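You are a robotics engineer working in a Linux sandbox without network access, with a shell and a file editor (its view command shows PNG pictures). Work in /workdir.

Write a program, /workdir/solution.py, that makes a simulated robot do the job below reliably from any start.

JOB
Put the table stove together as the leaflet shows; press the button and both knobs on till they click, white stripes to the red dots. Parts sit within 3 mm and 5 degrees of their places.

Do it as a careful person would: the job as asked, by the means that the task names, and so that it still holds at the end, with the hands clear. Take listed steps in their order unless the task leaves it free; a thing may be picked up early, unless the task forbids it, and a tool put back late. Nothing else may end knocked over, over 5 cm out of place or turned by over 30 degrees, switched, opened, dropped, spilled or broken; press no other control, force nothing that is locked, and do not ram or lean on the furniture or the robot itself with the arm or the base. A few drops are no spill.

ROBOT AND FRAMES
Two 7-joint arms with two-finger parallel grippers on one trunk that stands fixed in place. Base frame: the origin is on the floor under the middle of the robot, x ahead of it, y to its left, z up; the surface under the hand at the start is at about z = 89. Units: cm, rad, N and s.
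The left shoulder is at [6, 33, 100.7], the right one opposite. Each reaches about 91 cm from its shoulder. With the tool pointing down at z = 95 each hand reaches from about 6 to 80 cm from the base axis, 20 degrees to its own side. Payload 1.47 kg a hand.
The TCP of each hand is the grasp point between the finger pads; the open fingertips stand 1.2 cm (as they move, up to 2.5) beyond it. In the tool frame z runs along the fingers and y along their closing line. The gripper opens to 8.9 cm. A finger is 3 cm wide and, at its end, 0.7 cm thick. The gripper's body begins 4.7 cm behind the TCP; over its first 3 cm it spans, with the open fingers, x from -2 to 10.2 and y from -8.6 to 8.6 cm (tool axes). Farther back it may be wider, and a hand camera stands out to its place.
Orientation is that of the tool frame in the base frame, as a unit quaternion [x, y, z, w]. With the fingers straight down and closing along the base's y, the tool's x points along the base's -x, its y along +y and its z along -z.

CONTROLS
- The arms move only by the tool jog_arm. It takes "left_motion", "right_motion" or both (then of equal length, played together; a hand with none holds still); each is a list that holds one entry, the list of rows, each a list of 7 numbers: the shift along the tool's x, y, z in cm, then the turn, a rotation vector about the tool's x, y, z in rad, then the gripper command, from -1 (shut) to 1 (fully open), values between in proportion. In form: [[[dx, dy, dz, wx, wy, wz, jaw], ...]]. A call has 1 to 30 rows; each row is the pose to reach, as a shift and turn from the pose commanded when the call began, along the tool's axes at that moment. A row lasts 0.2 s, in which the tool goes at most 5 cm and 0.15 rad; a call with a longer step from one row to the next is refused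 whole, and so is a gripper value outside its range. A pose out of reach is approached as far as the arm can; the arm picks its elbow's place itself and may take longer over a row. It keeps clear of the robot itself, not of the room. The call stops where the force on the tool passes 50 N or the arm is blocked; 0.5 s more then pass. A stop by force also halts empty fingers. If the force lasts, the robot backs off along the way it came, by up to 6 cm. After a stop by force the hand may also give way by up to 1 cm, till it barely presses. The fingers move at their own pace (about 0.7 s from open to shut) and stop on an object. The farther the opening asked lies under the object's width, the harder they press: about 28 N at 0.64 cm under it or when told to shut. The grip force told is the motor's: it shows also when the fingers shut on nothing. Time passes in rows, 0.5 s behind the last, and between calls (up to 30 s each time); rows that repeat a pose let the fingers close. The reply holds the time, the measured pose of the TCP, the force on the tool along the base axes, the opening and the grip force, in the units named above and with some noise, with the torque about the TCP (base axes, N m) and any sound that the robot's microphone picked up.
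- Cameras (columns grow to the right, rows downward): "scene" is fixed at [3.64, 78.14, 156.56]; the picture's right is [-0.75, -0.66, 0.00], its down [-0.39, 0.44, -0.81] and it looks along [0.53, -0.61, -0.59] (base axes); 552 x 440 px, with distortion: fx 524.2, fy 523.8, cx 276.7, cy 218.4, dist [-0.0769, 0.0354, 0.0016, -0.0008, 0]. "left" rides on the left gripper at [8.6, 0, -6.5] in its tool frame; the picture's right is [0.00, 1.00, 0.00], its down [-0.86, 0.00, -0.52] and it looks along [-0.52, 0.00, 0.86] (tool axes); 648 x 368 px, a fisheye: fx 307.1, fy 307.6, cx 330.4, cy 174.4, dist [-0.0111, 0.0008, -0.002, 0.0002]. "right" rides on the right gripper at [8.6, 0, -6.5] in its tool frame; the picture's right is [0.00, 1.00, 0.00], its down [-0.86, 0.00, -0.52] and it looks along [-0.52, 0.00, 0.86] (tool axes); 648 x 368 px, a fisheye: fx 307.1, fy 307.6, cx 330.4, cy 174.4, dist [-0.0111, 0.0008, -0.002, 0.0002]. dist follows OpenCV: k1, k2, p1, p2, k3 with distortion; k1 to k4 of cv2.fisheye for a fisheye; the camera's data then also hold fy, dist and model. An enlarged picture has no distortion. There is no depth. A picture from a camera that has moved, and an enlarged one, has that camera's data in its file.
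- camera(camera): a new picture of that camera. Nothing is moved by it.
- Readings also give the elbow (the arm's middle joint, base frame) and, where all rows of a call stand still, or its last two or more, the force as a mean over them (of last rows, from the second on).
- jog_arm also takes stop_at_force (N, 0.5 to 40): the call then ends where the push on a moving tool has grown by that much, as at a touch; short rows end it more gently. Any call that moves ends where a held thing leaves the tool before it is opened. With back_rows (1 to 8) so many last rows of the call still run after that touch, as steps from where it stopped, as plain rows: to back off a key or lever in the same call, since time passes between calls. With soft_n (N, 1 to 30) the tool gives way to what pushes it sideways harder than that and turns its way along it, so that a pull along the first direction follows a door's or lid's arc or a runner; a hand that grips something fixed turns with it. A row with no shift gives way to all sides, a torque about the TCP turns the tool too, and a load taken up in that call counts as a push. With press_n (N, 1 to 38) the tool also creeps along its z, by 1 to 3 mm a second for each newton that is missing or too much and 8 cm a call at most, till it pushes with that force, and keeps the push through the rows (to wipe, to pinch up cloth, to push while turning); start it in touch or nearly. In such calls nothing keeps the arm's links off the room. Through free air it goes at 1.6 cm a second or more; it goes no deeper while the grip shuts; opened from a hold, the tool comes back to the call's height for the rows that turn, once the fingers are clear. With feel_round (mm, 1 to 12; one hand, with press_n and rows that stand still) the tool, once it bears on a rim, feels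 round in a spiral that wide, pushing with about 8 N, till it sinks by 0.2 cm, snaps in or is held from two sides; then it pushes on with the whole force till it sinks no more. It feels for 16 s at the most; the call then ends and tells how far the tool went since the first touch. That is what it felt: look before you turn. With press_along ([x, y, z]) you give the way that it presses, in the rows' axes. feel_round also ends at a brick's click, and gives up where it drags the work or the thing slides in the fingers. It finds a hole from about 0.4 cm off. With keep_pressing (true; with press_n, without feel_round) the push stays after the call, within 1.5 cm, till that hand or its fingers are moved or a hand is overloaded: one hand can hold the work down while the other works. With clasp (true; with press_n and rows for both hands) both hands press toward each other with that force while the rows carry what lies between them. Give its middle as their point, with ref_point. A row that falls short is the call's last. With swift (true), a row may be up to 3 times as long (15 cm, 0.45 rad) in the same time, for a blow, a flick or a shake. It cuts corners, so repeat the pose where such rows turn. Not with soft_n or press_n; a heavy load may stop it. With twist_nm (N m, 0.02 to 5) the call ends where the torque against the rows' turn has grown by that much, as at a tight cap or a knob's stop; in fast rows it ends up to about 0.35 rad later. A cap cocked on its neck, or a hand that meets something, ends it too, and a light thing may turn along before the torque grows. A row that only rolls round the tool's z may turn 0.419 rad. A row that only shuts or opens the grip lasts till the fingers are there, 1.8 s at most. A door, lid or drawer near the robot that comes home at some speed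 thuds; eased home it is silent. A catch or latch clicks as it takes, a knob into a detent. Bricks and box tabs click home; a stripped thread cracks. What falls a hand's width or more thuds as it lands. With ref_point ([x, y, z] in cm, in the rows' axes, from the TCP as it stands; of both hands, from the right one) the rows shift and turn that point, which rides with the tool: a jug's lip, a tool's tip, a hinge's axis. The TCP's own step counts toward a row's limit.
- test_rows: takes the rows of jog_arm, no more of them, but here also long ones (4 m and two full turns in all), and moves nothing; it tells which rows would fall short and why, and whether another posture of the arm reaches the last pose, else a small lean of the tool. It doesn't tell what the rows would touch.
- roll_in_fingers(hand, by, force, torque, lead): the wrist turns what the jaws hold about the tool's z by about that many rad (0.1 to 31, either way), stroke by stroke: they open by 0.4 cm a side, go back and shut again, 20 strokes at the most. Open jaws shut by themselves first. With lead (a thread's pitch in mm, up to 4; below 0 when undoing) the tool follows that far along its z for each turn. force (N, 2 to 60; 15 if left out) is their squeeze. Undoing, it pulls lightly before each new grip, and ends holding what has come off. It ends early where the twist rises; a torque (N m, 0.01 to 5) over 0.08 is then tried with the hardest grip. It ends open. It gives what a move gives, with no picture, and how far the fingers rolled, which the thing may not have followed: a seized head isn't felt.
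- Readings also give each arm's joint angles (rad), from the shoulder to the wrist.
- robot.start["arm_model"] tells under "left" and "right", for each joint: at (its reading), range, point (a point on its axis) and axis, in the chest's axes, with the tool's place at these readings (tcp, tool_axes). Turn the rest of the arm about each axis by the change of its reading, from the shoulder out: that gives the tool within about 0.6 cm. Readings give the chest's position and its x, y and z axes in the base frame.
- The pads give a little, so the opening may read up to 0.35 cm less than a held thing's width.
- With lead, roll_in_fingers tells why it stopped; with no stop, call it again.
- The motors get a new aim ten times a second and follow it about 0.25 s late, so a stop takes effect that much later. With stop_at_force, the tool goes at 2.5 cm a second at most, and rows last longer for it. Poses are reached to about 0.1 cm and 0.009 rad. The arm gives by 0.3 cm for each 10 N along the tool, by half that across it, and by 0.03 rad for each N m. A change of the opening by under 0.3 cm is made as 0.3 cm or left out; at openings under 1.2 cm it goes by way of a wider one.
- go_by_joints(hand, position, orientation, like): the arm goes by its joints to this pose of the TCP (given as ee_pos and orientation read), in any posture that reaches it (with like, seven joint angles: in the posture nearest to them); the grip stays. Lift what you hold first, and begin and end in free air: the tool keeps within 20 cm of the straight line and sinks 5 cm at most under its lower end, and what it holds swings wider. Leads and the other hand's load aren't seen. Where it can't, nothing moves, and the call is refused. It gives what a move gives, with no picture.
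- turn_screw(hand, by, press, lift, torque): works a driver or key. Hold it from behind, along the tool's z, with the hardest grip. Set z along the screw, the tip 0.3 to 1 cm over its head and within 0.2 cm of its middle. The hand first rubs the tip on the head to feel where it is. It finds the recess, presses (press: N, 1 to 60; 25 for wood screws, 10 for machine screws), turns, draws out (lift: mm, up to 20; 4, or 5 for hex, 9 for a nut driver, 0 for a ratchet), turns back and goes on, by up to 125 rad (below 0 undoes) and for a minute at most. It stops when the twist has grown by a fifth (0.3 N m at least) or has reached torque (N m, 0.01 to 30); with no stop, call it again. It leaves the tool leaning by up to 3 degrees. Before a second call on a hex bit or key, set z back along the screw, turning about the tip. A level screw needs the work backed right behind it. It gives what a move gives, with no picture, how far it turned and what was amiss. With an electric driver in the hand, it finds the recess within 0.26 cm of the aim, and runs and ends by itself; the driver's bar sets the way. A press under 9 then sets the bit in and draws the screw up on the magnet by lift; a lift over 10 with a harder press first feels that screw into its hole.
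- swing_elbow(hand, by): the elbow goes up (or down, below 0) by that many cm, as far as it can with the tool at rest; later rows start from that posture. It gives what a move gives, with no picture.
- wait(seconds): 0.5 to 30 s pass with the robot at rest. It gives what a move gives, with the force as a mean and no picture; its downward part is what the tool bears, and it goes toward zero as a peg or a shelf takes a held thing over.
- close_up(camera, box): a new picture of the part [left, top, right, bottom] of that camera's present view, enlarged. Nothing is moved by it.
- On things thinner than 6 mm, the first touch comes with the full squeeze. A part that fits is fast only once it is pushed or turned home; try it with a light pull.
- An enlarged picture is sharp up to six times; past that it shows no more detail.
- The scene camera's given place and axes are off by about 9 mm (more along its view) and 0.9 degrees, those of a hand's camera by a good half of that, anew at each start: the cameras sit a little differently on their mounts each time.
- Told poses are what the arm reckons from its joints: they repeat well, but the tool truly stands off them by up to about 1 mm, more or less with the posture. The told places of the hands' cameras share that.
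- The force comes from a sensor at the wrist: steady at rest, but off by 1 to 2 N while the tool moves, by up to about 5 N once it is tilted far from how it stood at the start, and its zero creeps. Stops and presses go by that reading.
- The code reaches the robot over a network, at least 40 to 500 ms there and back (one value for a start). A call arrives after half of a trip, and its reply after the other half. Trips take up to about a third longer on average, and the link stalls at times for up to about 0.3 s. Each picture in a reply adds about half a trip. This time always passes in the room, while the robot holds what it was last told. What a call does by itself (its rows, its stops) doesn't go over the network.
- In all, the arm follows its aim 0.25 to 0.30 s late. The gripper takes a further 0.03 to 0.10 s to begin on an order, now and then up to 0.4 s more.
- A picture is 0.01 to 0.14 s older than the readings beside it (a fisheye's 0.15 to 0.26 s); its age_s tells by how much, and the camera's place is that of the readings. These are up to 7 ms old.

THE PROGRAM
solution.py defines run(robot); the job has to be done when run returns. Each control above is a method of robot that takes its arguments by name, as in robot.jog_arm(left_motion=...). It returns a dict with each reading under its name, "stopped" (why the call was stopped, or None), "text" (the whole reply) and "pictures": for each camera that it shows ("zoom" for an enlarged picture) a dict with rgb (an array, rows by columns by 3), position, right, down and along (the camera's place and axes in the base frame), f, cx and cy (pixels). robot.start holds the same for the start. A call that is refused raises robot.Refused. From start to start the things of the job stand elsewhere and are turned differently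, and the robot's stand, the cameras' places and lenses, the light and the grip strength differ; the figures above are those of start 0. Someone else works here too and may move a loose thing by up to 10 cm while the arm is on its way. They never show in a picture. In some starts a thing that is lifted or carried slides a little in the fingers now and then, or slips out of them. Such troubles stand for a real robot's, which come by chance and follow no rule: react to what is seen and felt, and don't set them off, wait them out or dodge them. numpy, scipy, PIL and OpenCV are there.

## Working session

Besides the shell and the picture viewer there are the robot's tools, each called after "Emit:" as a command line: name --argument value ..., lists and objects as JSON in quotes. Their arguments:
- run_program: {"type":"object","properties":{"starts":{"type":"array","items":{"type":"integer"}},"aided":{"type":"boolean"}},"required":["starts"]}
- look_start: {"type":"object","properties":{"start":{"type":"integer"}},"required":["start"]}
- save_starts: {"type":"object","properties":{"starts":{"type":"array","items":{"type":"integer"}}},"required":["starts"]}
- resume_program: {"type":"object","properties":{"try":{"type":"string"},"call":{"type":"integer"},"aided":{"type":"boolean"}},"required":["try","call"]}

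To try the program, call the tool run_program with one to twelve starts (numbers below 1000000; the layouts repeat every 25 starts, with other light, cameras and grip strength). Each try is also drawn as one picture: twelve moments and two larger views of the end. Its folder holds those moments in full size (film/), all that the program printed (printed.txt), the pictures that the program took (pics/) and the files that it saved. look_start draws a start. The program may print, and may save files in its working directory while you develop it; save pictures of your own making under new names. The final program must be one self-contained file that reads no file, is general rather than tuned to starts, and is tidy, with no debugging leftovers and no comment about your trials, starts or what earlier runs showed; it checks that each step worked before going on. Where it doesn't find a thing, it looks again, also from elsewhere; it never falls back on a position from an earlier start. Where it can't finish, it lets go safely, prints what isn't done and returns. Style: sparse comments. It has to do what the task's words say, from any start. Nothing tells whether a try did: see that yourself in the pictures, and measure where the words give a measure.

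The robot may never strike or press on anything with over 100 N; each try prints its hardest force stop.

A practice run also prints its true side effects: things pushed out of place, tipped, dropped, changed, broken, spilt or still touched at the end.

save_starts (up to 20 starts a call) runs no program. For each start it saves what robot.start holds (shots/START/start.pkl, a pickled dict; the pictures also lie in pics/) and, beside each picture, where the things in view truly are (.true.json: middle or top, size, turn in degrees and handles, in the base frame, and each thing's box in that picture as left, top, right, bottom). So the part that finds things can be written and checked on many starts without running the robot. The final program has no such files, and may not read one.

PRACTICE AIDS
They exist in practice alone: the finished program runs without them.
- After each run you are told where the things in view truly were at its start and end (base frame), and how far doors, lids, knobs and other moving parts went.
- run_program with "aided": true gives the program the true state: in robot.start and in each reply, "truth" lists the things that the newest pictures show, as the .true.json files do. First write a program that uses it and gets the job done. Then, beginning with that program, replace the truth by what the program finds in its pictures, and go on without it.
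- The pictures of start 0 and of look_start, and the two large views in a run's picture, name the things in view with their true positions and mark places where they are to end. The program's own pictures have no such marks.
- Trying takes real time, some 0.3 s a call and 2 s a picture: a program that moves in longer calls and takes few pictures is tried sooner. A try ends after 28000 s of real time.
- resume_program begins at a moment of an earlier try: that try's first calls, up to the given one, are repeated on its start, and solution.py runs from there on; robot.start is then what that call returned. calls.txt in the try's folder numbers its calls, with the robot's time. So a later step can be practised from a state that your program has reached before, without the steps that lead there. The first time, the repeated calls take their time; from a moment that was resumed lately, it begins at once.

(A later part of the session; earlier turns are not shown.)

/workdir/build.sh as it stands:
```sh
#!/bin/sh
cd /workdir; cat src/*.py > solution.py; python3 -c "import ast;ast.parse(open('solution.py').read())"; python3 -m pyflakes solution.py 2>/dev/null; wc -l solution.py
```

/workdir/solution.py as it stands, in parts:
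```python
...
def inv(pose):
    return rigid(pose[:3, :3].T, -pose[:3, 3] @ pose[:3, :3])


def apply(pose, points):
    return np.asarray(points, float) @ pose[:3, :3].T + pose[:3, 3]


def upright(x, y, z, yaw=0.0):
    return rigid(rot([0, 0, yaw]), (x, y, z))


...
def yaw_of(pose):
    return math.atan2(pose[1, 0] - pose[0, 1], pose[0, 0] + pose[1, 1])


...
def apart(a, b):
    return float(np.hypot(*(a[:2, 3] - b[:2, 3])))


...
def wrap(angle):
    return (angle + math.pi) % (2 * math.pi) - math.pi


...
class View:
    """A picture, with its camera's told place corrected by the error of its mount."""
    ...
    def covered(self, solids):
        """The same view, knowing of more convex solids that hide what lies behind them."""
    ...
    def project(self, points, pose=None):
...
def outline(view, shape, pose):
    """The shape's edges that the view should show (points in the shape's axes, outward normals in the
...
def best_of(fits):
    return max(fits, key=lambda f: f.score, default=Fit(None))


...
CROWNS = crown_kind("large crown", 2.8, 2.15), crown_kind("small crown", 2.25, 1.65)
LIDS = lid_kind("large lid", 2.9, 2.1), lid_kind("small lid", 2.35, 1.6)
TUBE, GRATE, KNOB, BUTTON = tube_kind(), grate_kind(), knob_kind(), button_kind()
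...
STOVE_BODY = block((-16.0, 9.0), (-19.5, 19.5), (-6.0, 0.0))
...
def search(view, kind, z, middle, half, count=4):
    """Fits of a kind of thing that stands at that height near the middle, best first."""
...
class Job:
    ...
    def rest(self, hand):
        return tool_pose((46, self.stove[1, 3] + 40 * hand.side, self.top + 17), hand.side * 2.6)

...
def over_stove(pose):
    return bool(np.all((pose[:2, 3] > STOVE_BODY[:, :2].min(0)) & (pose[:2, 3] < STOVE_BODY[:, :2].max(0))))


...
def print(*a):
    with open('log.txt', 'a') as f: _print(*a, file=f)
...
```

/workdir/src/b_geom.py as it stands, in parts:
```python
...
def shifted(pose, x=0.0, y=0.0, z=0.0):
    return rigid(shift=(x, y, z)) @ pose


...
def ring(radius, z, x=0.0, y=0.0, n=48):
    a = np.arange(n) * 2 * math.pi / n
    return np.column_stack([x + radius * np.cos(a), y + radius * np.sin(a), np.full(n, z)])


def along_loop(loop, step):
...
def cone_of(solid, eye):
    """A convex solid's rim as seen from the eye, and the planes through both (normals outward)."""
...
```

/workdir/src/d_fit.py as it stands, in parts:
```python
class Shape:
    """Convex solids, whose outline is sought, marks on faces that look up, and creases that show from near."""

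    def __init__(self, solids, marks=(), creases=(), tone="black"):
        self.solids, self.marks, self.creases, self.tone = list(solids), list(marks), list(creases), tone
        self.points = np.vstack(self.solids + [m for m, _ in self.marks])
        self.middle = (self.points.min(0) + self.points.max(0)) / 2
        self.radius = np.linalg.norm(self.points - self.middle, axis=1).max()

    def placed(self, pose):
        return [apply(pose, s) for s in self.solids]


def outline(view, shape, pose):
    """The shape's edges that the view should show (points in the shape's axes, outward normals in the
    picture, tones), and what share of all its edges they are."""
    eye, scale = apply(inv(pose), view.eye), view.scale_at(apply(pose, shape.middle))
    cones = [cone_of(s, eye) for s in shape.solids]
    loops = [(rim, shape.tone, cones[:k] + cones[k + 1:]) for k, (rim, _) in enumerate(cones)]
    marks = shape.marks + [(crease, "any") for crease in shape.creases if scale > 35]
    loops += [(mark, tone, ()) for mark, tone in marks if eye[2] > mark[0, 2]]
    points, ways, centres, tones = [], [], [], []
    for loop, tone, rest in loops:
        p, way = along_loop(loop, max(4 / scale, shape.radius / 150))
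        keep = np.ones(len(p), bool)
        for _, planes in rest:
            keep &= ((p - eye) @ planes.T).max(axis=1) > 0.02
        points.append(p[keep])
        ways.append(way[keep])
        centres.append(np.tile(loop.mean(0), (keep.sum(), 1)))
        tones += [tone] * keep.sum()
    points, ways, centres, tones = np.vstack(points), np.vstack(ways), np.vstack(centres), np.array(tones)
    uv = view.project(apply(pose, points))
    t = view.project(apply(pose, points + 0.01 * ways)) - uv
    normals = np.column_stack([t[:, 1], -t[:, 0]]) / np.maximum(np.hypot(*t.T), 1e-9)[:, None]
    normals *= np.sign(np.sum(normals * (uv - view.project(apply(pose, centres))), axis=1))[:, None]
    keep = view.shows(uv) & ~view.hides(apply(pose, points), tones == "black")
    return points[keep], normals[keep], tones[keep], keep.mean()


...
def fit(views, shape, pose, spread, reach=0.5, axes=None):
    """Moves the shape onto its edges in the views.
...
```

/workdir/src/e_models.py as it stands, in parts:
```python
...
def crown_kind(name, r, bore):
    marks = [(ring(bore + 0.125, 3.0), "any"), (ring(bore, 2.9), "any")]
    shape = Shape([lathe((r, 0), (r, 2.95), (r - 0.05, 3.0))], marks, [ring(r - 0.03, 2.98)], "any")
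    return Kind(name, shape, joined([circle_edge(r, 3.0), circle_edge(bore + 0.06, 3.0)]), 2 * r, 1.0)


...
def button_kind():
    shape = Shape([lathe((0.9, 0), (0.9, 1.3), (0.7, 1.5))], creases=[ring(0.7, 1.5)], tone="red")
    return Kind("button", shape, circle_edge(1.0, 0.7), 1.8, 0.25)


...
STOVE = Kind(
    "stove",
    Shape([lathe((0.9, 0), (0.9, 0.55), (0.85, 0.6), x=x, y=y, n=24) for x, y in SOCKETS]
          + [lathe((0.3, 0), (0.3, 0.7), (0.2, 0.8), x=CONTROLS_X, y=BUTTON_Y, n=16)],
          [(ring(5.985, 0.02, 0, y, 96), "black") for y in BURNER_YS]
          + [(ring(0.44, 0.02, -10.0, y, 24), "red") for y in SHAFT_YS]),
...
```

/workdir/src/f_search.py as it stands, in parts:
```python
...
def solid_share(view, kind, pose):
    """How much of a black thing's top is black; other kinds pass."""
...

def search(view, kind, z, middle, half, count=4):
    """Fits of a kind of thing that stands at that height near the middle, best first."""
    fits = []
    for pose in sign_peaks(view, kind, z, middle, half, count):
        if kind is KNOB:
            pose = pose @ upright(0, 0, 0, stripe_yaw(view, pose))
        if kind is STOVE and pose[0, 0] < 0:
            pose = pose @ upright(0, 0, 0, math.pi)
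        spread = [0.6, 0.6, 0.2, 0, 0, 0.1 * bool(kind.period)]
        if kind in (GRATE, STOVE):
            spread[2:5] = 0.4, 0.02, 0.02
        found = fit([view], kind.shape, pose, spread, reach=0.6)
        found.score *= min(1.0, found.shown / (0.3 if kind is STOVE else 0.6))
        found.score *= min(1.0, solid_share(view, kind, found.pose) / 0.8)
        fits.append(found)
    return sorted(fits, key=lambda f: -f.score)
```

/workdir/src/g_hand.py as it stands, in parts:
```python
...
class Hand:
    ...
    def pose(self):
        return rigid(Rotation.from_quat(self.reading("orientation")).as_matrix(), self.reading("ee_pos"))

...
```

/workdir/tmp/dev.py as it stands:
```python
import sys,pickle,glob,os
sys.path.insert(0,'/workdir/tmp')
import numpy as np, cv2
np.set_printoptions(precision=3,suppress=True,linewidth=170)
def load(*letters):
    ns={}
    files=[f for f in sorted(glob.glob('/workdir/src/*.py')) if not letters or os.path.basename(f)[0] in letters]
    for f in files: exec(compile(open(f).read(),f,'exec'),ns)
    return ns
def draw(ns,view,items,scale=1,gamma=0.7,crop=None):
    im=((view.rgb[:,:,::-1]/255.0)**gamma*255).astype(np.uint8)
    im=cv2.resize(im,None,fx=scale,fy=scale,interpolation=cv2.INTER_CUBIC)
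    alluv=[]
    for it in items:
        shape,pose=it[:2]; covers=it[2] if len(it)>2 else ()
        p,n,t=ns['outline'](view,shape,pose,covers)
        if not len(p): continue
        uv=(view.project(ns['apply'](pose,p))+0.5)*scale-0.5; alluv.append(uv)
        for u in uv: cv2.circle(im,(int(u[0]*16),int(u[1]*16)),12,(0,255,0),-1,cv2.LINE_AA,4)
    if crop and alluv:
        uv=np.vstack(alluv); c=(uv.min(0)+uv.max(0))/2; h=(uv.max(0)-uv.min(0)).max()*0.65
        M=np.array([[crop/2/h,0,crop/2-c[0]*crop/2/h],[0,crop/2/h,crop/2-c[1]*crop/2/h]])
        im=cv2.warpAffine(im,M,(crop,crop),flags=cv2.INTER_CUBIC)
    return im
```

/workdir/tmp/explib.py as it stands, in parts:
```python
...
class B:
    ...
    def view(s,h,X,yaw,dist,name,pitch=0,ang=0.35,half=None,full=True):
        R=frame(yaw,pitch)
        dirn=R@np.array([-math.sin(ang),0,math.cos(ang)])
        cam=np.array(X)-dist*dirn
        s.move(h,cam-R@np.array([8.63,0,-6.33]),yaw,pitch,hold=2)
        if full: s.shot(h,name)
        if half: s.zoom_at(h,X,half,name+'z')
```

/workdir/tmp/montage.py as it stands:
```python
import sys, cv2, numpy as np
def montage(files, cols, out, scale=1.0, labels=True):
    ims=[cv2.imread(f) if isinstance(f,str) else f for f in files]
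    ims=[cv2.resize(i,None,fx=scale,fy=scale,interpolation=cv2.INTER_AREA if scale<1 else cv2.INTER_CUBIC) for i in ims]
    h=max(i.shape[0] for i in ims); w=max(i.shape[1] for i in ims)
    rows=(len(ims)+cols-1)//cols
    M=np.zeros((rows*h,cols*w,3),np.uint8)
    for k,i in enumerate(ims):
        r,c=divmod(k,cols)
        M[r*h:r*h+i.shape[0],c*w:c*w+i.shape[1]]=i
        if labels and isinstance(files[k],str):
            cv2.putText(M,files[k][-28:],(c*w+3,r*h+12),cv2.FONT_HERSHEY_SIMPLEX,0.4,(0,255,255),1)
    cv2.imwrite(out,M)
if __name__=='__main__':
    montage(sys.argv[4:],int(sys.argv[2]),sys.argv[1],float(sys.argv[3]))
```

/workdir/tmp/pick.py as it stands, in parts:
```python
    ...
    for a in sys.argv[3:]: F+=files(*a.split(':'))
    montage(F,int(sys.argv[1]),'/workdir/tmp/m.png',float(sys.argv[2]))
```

```bash
cd /workdir && ./build.sh
cat > tmp/off.py <<'E'
from dev import *
from montage import montage
ns=load(*'abcdefgh'); globals().update({k:v for k,v in ns.items() if not k.startswith('__')})
ns['note']=lambda *a:None
KINDS={k.name:k for k in (TUBE,*CROWNS,*LIDS,GRATE,KNOB,BUTTON)}
def kind_of(t):
    n=t['name']; w=n.split()
    return KINDS.get(w[0]+' '+w[-1]) or KINDS.get(w[-1])
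def recs(pat='011_*'):
    for f in sorted(glob.glob(f'/workdir/runs/{pat}/recs.pkl')):
        for j,r in enumerate(pickle.load(open(f,'rb'))):
            r['id']=f.split('/')[-2].split('start')[1]+f'.{j}'; yield r
def view_of(r):
    v=View.__new__(View); d=dict(r['view']); v.rgb=cv2.imdecode(d.pop('png'),1); v.__dict__.update(d)
    v.smooth=cv2.GaussianBlur(v.rgb.astype(np.float32),(0,0),0.8 if v.fisheye else 1.2); return v
def true_pose(t):
    k=kind_of(t); return upright(*t['centre'][:2],t['centre'][2]-k.shape.middle[2],np.radians(t['yaw']+90))
def pic(view,items,name='',crop=None):
    im=((view.rgb[:,:,::-1]/255.0)**0.7*255).astype(np.uint8); k=2 if view.fisheye else 1
    if crop is not None and view.fisheye: k=5
    im=cv2.resize(im,None,fx=k,fy=k,interpolation=cv2.INTER_CUBIC)
    for shape,pose,*rest in items:
        p=outline(view,shape,pose)[0]
        if len(p):
            uv=(view.project(apply(pose,p))+0.5)*k-0.5
            for u in uv[::1 if view.fisheye else 2]: cv2.circle(im,(int(u[0]*16),int(u[1]*16)),12,(0,255,0),-1,cv2.LINE_AA,4)
            if rest: cv2.putText(im,rest[0],tuple(int(v) for v in uv.mean(0)),0,0.5,(0,255,255),1)
    if crop is not None:
        c=view.project(crop)[0]*k; im=cv2.getRectSubPix(im,(400,400),(float(c[0]),float(c[1])))
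    cv2.putText(im,name,(4,22),0,0.8,(0,255,255),2); return im
def sheet(ims,cols,w,out='/workdir/tmp/m.png'):
    ims=[cv2.resize(i,(w,int(w*ims[0].shape[0]/ims[0].shape[1])),interpolation=cv2.INTER_AREA) for i in ims]
    ims+=[np.zeros_like(ims[0])]*(-len(ims)%cols)
    cv2.imwrite(out,np.vstack([np.hstack(ims[i:i+cols]) for i in range(0,len(ims),cols)]))
E
cat > tmp/ev_ex.py <<'E'
from off import *
import collections,time
S=collections.defaultdict(list); bad=[]; t0=time.time(); rng=np.random.default_rng(0)
for r in recs():
    if r['what']!='examine': continue
    k=KINDS[r['kind']]; v=view_of(r); p=r['pose']
    f=best_of(search(v,k,p[2,3],p[:2,3]+rng.normal(0,.2,2),(2,2),2))
    e=9 if f.pose is None else apart(f.pose,p)
    if k is KNOB and f.pose is not None:
        t=min((t for t in r['truth'] if 'knob' in t['name']),key=lambda t:apart(true_pose(t),p)); e=max(e,abs(wrap(yaw_of(f.pose)-yaw_of(true_pose(t))))*3)
    wrong=[best_of(search(v,o,p[2,3],p[:2,3],(2,2),2)).score for o in KINDS.values() if o is not k and o is not GRATE] if len(sys.argv)>1 else [0]
    S[k.name].append((f.score,e,max(wrong)))
    if f.score<0.55 or e>0.3: bad.append(pic(v,[(k.shape,f.pose)] if e<9 else [],f"{r['id']} {f.score:.2f} {e:.2f}"))
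for n,a in S.items():
    a=np.array(a); print(n,len(a),'score',np.sort(a[:,0])[:5].round(2),np.median(a[:,0]).round(2),'err',np.sort(a[:,1])[-3:].round(2),'wrong',np.sort(a[:,2])[-3:].round(2))
print(time.time()-t0,len(bad))
if bad: sheet(bad[:15],5,300)
E
cat > tmp/ev_su.py <<'E'
from off import *
import collections,time
S=collections.defaultdict(list); FP=collections.defaultdict(list); bad=[]; t0=time.time()
for r in recs():
    if r['what']!='survey' or str(r['i']) not in sys.argv[1]: continue
    v=view_of(r).covered([apply(r['stove'],STOVE_BODY)]); spot=r['spot']
    T=[(kind_of(t),true_pose(t)) for t in r['truth'] if kind_of(t)]
    for k in KINDS.values():
        F=[f for f in search(v,k,89.3,spot[:2,3]+(5,0),(30,25)) if not over_stove(inv(r['stove'])@f.pose)]
        for kk,p in T:
            if kk is k and (p[1,3]-r['stove'][1,3])*r['side']>0:
                s=max([f.score for f in F if apart(f.pose,p)<1],default=0); S[k.name,r['side'],r['i']].append(s)
                if s<0.6 and len(bad)<20: bad.append(pic(v,[(k.shape,f.pose) for f in F if apart(f.pose,p)<2],f"{r['id']} {k.name} {s:.2f}",p[:3,3]))
        for f in F:
            if f.score>0.45 and not any(kk is k and apart(f.pose,p)<1 for kk,p in T):
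                on=[kk.name for kk,p in T if apart(f.pose,p)<kk.radius and kk is not GRATE]
                rel=(inv(r['stove'])@f.pose)[:2,3]
                FP[k.name,on[0] if on else 'back' if rel[0]>20 else 'front' if rel[0]<-22 else 'else'].append(round(f.score,2))
for k in KINDS:
    for side in (1,-1):
        if any(key[:2]==(k,side) for key in S): print(k,side,*[f"| {i}: "+' '.join(f'{s*100:.0f}' for s in sorted(S[k,side,i])[:4]) for i in range(4) if (k,side,i) in S])
for k,a in sorted(FP.items()): print('FP',k,len(a),sorted(a)[-3:])
print(time.time()-t0)
if bad: sheet(bad,5,300)
E
cd tmp; (python3 ev_su.py 0123 > su.txt 2>&1 &) ; sleep 1; python3 ev_ex.py w; sleep 45; cat su.txt
```

```text
1182 solution.py
tube 30 score [0.85 0.87 0.88 0.89 0.89] 0.91 err [0.15 0.18 0.21] wrong [0.36 0.37 0.38]
large crown 16 score [0.72 0.72 0.75 0.78 0.79] 0.81 err [0.18 0.19 0.22] wrong [0.64 0.65 0.66]
large lid 16 score [0.77 0.8  0.8  0.81 0.82] 0.84 err [0.11 0.12 0.18] wrong [0.45 0.47 0.47]
knob 32 score [0.76 0.8  0.81 0.81 0.81] 0.87 err [0.16 0.16 0.2 ] wrong [0.15 0.16 0.17]
small crown 16 score [0.14 0.16 0.17 0.17 0.19] 0.63 err [0.71 0.73 0.88] wrong [0.35 0.36 0.48]
small lid 16 score [0.78 0.8  0.8  0.81 0.81] 0.84 err [0.17 0.17 0.18] wrong [0.34 0.35 0.35]
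button 16 score [0.22 0.23 0.23 0.24 0.31] 0.82 err [0.22 0.26 0.3 ] wrong [0.15 0.16 0.17]
51.7949001789093 14
```

```bash
cd /workdir/tmp; cp m.png m1.png; sleep 30; cat su.txt
```

```text
tube 1 | 0: 81 82 82 85 | 1: 90 90 90 90 | 2: 75 82 82 86 | 3: 78 79 90 90
tube -1 | 0: 0 67 79 82 | 1: 68 71 78 83 | 2: 65 78 91 95 | 3: 78 86 87 91
large crown 1 | 0: 79 82 90 90 | 1: 0 57 76 77 | 2: 85 85 85 86 | 3: 80 80 81 83
small crown -1 | 0: 44 53 74 74 | 1: 0 0 0 73 | 2: 78 81 82 82 | 3: 74 77 79 81
large lid 1 | 0: 88 98 100 100 | 1: 0 0 0 0 | 2: 13 21 26 26 | 3: 79 80 80 82
small lid -1 | 0: 39 49 94 96 | 1: 0 0 17 26 | 2: 100 100 100 100 | 3: 73 82 100 100
grate 1 | 0: 96 99 100 100 | 1: 0 0 0 0 | 2: 90 93 94 96 | 3: 0 0 0 0
grate -1 | 0: 81 90 93 96 | 1: 0 0 0 0 | 2: 98 99 100 100 | 3: 0 0 0 0
knob 1 | 0: 95 97 97 97 | 1: 87 98 100 100 | 2: 0 44 44 46 | 3: 72 95 95 97
knob -1 | 0: 0 37 39 44 | 1: 43 47 51 51 | 2: 98 98 98 100 | 3: 88 92 100 100
button -1 | 0: 44 83 88 94 | 1: 83 88 94 100 | 2: 78 83 89 94 | 3: 58 74 74 75
FP ('button', 'else') 12 [0.64, 0.65, 0.69]
FP ('button', 'front') 4 [0.47, 0.56, 0.56]
FP ('button', 'tube') 65 [0.68, 0.75, 0.75]
FP ('grate', 'else') 1 [0.45]
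FP ('knob', 'back') 2 [0.62, 0.69]
FP ('knob', 'else') 3 [0.48, 0.54, 0.57]
FP ('knob', 'front') 2 [0.46, 0.5]
FP ('knob', 'knob') 3 [0.46, 0.47, 0.48]
FP ('knob', 'large crown') 1 [0.48]
FP ('knob', 'small crown') 30 [0.76, 0.77, 0.8]
FP ('knob', 'small lid') 1 [0.45]
FP ('knob', 'tube') 3 [0.51, 0.52, 0.54]
FP ('large crown', 'back') 4 [0.55, 0.55, 0.56]
FP ('large crown', 'else') 9 [0.5, 0.53, 0.57]
FP ('large crown', 'front') 6 [0.51, 0.56, 0.58]
FP ('large crown', 'knob') 2 [0.46, 0.48]
FP ('large crown', 'large crown') 4 [0.47, 0.48, 0.49]
FP ('large crown', 'large lid') 19 [0.53, 0.53, 0.56]
FP ('large crown', 'small crown') 10 [0.49, 0.5, 0.51]
FP ('large crown', 'small lid') 29 [0.61, 0.62, 0.63]
FP ('large lid', 'back') 3 [0.47, 0.55, np.float64(0.74)]
FP ('large lid', 'else') 1 [0.51]
FP ('large lid', 'front') 16 [0.58, 0.62, 0.64]
FP ('large lid', 'knob') 4 [0.47, 0.5, 0.5]
FP ('large lid', 'large crown') 8 [0.58, 0.58, 0.66]
FP ('large lid', 'small crown') 7 [0.5, 0.52, 0.57]
FP ('large lid', 'small lid') 13 [0.54, 0.54, 0.57]
FP ('small crown', 'back') 3 [0.45, 0.59, 0.6]
FP ('small crown', 'else') 17 [0.52, 0.53, 0.56]
FP ('small crown', 'front') 8 [0.52, 0.53, 0.58]
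FP ('small crown', 'knob') 18 [0.51, 0.54, 0.54]
FP ('small crown', 'large crown') 13 [0.53, 0.53, 0.54]
FP ('small crown', 'small crown') 1 [0.56]
FP ('small crown', 'small lid') 29 [0.62, 0.63, 0.63]
FP ('small lid', 'back') 3 [0.54, 0.65, 0.75]
FP ('small lid', 'else') 5 [0.5, 0.59, 0.6]
FP ('small lid', 'front') 21 [0.69, 0.73, 0.78]
FP ('small lid', 'knob') 10 [0.54, 0.56, 0.67]
FP ('small lid', 'large crown') 33 [0.88, 0.9, 0.97]
FP ('small lid', 'large lid') 7 [0.49, 0.56, np.float64(0.7)]
FP ('small lid', 'small crown') 27 [0.67, 0.68, 0.71]
FP ('tube', 'else') 2 [0.47, 0.5]
FP ('tube', 'front') 4 [0.47, 0.48, 0.49]
FP ('tube', 'knob') 6 [0.49, 0.56, 0.71]
FP ('tube', 'large crown') 1 [0.45]
FP ('tube', 'small crown') 3 [0.55, 0.57, 0.58]
113.53279638290405
```

View /workdir/tmp/m1.png

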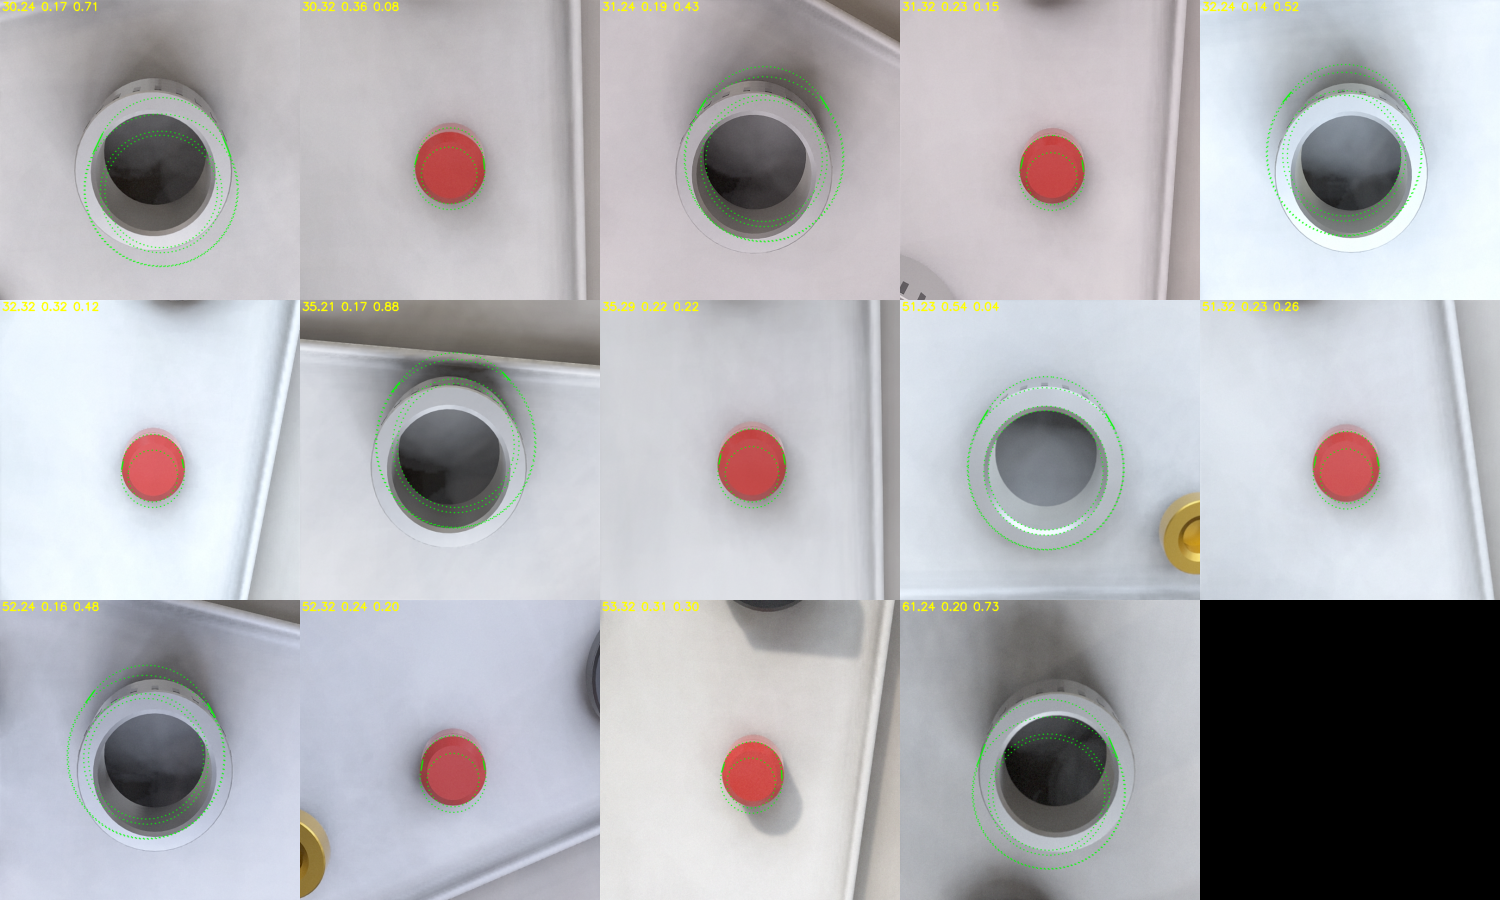

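```bash
cd /workdir && cat > tmp/ed.py <<'E'
def sub(f,a,b):
    f='/workdir/src/'+[n for n in __import__('os').listdir('/workdir/src') if n[0]==f][0]
    s=open(f).read(); assert s.count(a)==1,(f,a,s.count(a)); open(f,'w').write(s.replace(a,b))
E
cd tmp && python3 - <<'E'
from ed import sub
sub('d','''    """Convex solids, whose outline is sought, marks on faces that look up, and creases that show from near."""

    def __init__(self, solids, marks=(), creases=(), tone="black"):
        self.solids, self.marks, self.creases, self.tone = list(solids), list(marks), list(creases), tone
''','''    """Convex solids, whose outline is sought, marks on faces that look up, creases that show from near,
    and a bore, whose far end shows through its near one."""

    def __init__(self, solids, marks=(), creases=(), bore=(), tone="black"):
        self.solids, self.marks, self.creases = list(solids), list(marks), list(creases)
        self.bore, self.tone = bore, tone
''')
sub('d','''    points, ways, centres, tones = [], [], [], []
    for loop, tone, rest in loops:
        p, way = along_loop(loop, max(4 / scale, shape.radius / 150))
        keep = np.ones(len(p), bool)
''','''    if shape.bore:
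        near, far = sorted(shape.bore, key=lambda end: np.linalg.norm(end.mean(0) - eye))
        loops.append((far, "any", ()))
    points, ways, centres, tones = [], [], [], []
    for loop, tone, rest in loops:
        p, way = along_loop(loop, max(4 / scale, shape.radius / 150))
        keep = np.ones(len(p), bool)
        if shape.bore and loop is far:
            keep = ((p - eye) @ cone_of(near, eye)[1].T).max(axis=1) < -0.1
''')
sub('e','''[ring(r - 0.03, 2.98)], "any")''','''[ring(r - 0.03, 2.98)],
                  (ring(bore, 2.9), ring(bore, 0.05)), "any")''')
sub('e','creases=[ring(0.7, 1.5)], tone="red"','creases=[ring(0.7, 1.5), ring(0.9, 1.3)], tone="red"')
sub('f','''def search(view, kind, z, middle, half, count=4):
    """Fits of a kind of thing that stands at that height near the middle, best first."""
''','''def fit_standing(view, kind, pose, reach):
    spread = [0.6, 0.6, 0.2, 0, 0, 0.1 * bool(kind.period)]
    if kind in (GRATE, STOVE):
        spread[2:5] = 0.4, 0.02, 0.02
    found = fit([view], kind.shape, pose, spread, reach)
    found.score *= min(1.0, found.shown / (0.3 if kind is STOVE else 0.6))
    found.score *= min(1.0, solid_share(view, kind, found.pose) / 0.8)
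    return found


def search(view, kind, z, middle, half, count=4, thorough=False):
    """Fits of a kind of thing that stands at that height near the middle, best first."""
''')
s=open('/workdir/src/f_search.py').read()
a=s.index("        spread = [0.6, 0.6, 0.2, 0, 0, 0.1 * bool(kind.period)]\n        if kind in"); b=s.index("        fits.append(found)")
s=s[:a]+'''        found = fit_standing(view, kind, pose, 0.6)
        for step in (0.55, 0.22) if thorough else ():
            if found.score < 0.7:
                starts = [shifted(found.pose, x, y, z - found.pose[2, 3]) for x, y, _ in ring(step, 0, n=6)]
                found = best_of([found] + [fit_standing(view, kind, start, 0.6 * step) for start in starts])
'''+s[b:]
open('/workdir/src/f_search.py','w').write(s)
E
sed -i 's/(2,2),2))/(2,2),1,True))/g; s/wrong=\[best_of(search(v,o,p\[2,3\],p\[:2,3\],(2,2),1,True)).score for o in KINDS.values() if o is not k and o is not GRATE\]/wrong=[best_of(search(v,o,p[2,3],p[:2,3],(2,2),1,True)).score for o in list(KINDS.values())[:list(KINDS).index(k.name)]+[o for o in KINDS.values() if o.name[6:]==k.name[6:]!=""] if o is not k and o is not GRATE]+[0]/' ev_ex.py; (python3 ev_su.py 02 > su.txt 2>&1 &) ; python3 ev_ex.py w; cat su.txt | grep -v "FP.*\[0\.[45][0-9]*, 0\.[45][0-9]*, 0\.[45][0-9]*\]" | head -30
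```

```text
tube 30 score [0.85 0.87 0.88 0.89 0.89] 0.91 err [0.15 0.18 0.21] wrong [0. 0. 0.]
large crown 16 score [0.68 0.69 0.74 0.76 0.76] 0.79 err [0.18 0.19 0.22] wrong [0.32 0.34 0.34]
large lid 16 score [0.77 0.8  0.8  0.81 0.82] 0.84 err [0.11 0.12 0.18] wrong [0.41 0.42 0.42]
knob 32 score [0.76 0.8  0.81 0.81 0.81] 0.87 err [0.16 0.16 0.2 ] wrong [0.15 0.16 0.18]
small crown 16 score [0.52 0.62 0.63 0.63 0.65] 0.7 err [0.13 0.14 0.21] wrong [0.16 0.17 0.2 ]
small lid 16 score [0.78 0.8  0.8  0.81 0.81] 0.84 err [0.17 0.17 0.18] wrong [0.32 0.33 0.33]
button 16 score [0.77 0.77 0.79 0.82 0.84] 0.88 err [0.11 0.12 0.15] wrong [0.17 0.17 0.17]
166.44009041786194 1
tube 1 | 0: 81 82 82 85 | 2: 75 82 82 86
tube -1 | 0: 0 67 79 82 | 2: 65 78 91 95
large crown 1 | 0: 80 81 88 89 | 2: 84 85 85 85
small crown -1 | 0: 43 51 73 76 | 2: 79 81 82 83
large lid 1 | 0: 88 98 100 100 | 2: 13 21 26 26
small lid -1 | 0: 39 49 94 96 | 2: 100 100 100 100
grate 1 | 0: 96 99 100 100 | 2: 90 93 94 96
grate -1 | 0: 81 90 93 96 | 2: 98 99 100 100
knob 1 | 0: 95 97 97 97 | 2: 0 44 44 46
knob -1 | 0: 0 37 39 44 | 2: 98 98 98 100
button -1 | 0: 44 83 88 94 | 2: 78 83 89 94
FP ('button', 'else') 8 [0.64, 0.65, 0.69]
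FP ('button', 'front') 1 [0.56]
FP ('button', 'tube') 30 [0.65, 0.68, 0.75]
FP ('grate', 'else') 1 [0.45]
FP ('knob', 'back') 2 [0.62, 0.69]
FP ('knob', 'else') 2 [0.48, 0.57]
FP ('knob', 'large crown') 1 [0.48]
FP ('knob', 'small crown') 16 [0.67, 0.69, 0.71]
FP ('knob', 'small lid') 1 [0.45]
FP ('knob', 'tube') 1 [0.54]
FP ('large crown', 'front') 1 [0.47]
FP ('large crown', 'knob') 1 [0.46]
FP ('large lid', 'back') 3 [0.47, 0.55, np.float64(0.74)]
FP ('large lid', 'large crown') 5 [0.49, 0.58, 0.66]
FP ('small crown', 'back') 3 [0.47, 0.6, 0.63]
FP ('small crown', 'small lid') 15 [0.59, 0.59, 0.6]
FP ('small lid', 'back') 3 [0.54, 0.65, 0.75]
FP ('small lid', 'else') 5 [0.5, 0.59, 0.6]
FP ('small lid', 'front') 2 [0.46, 0.47]
```

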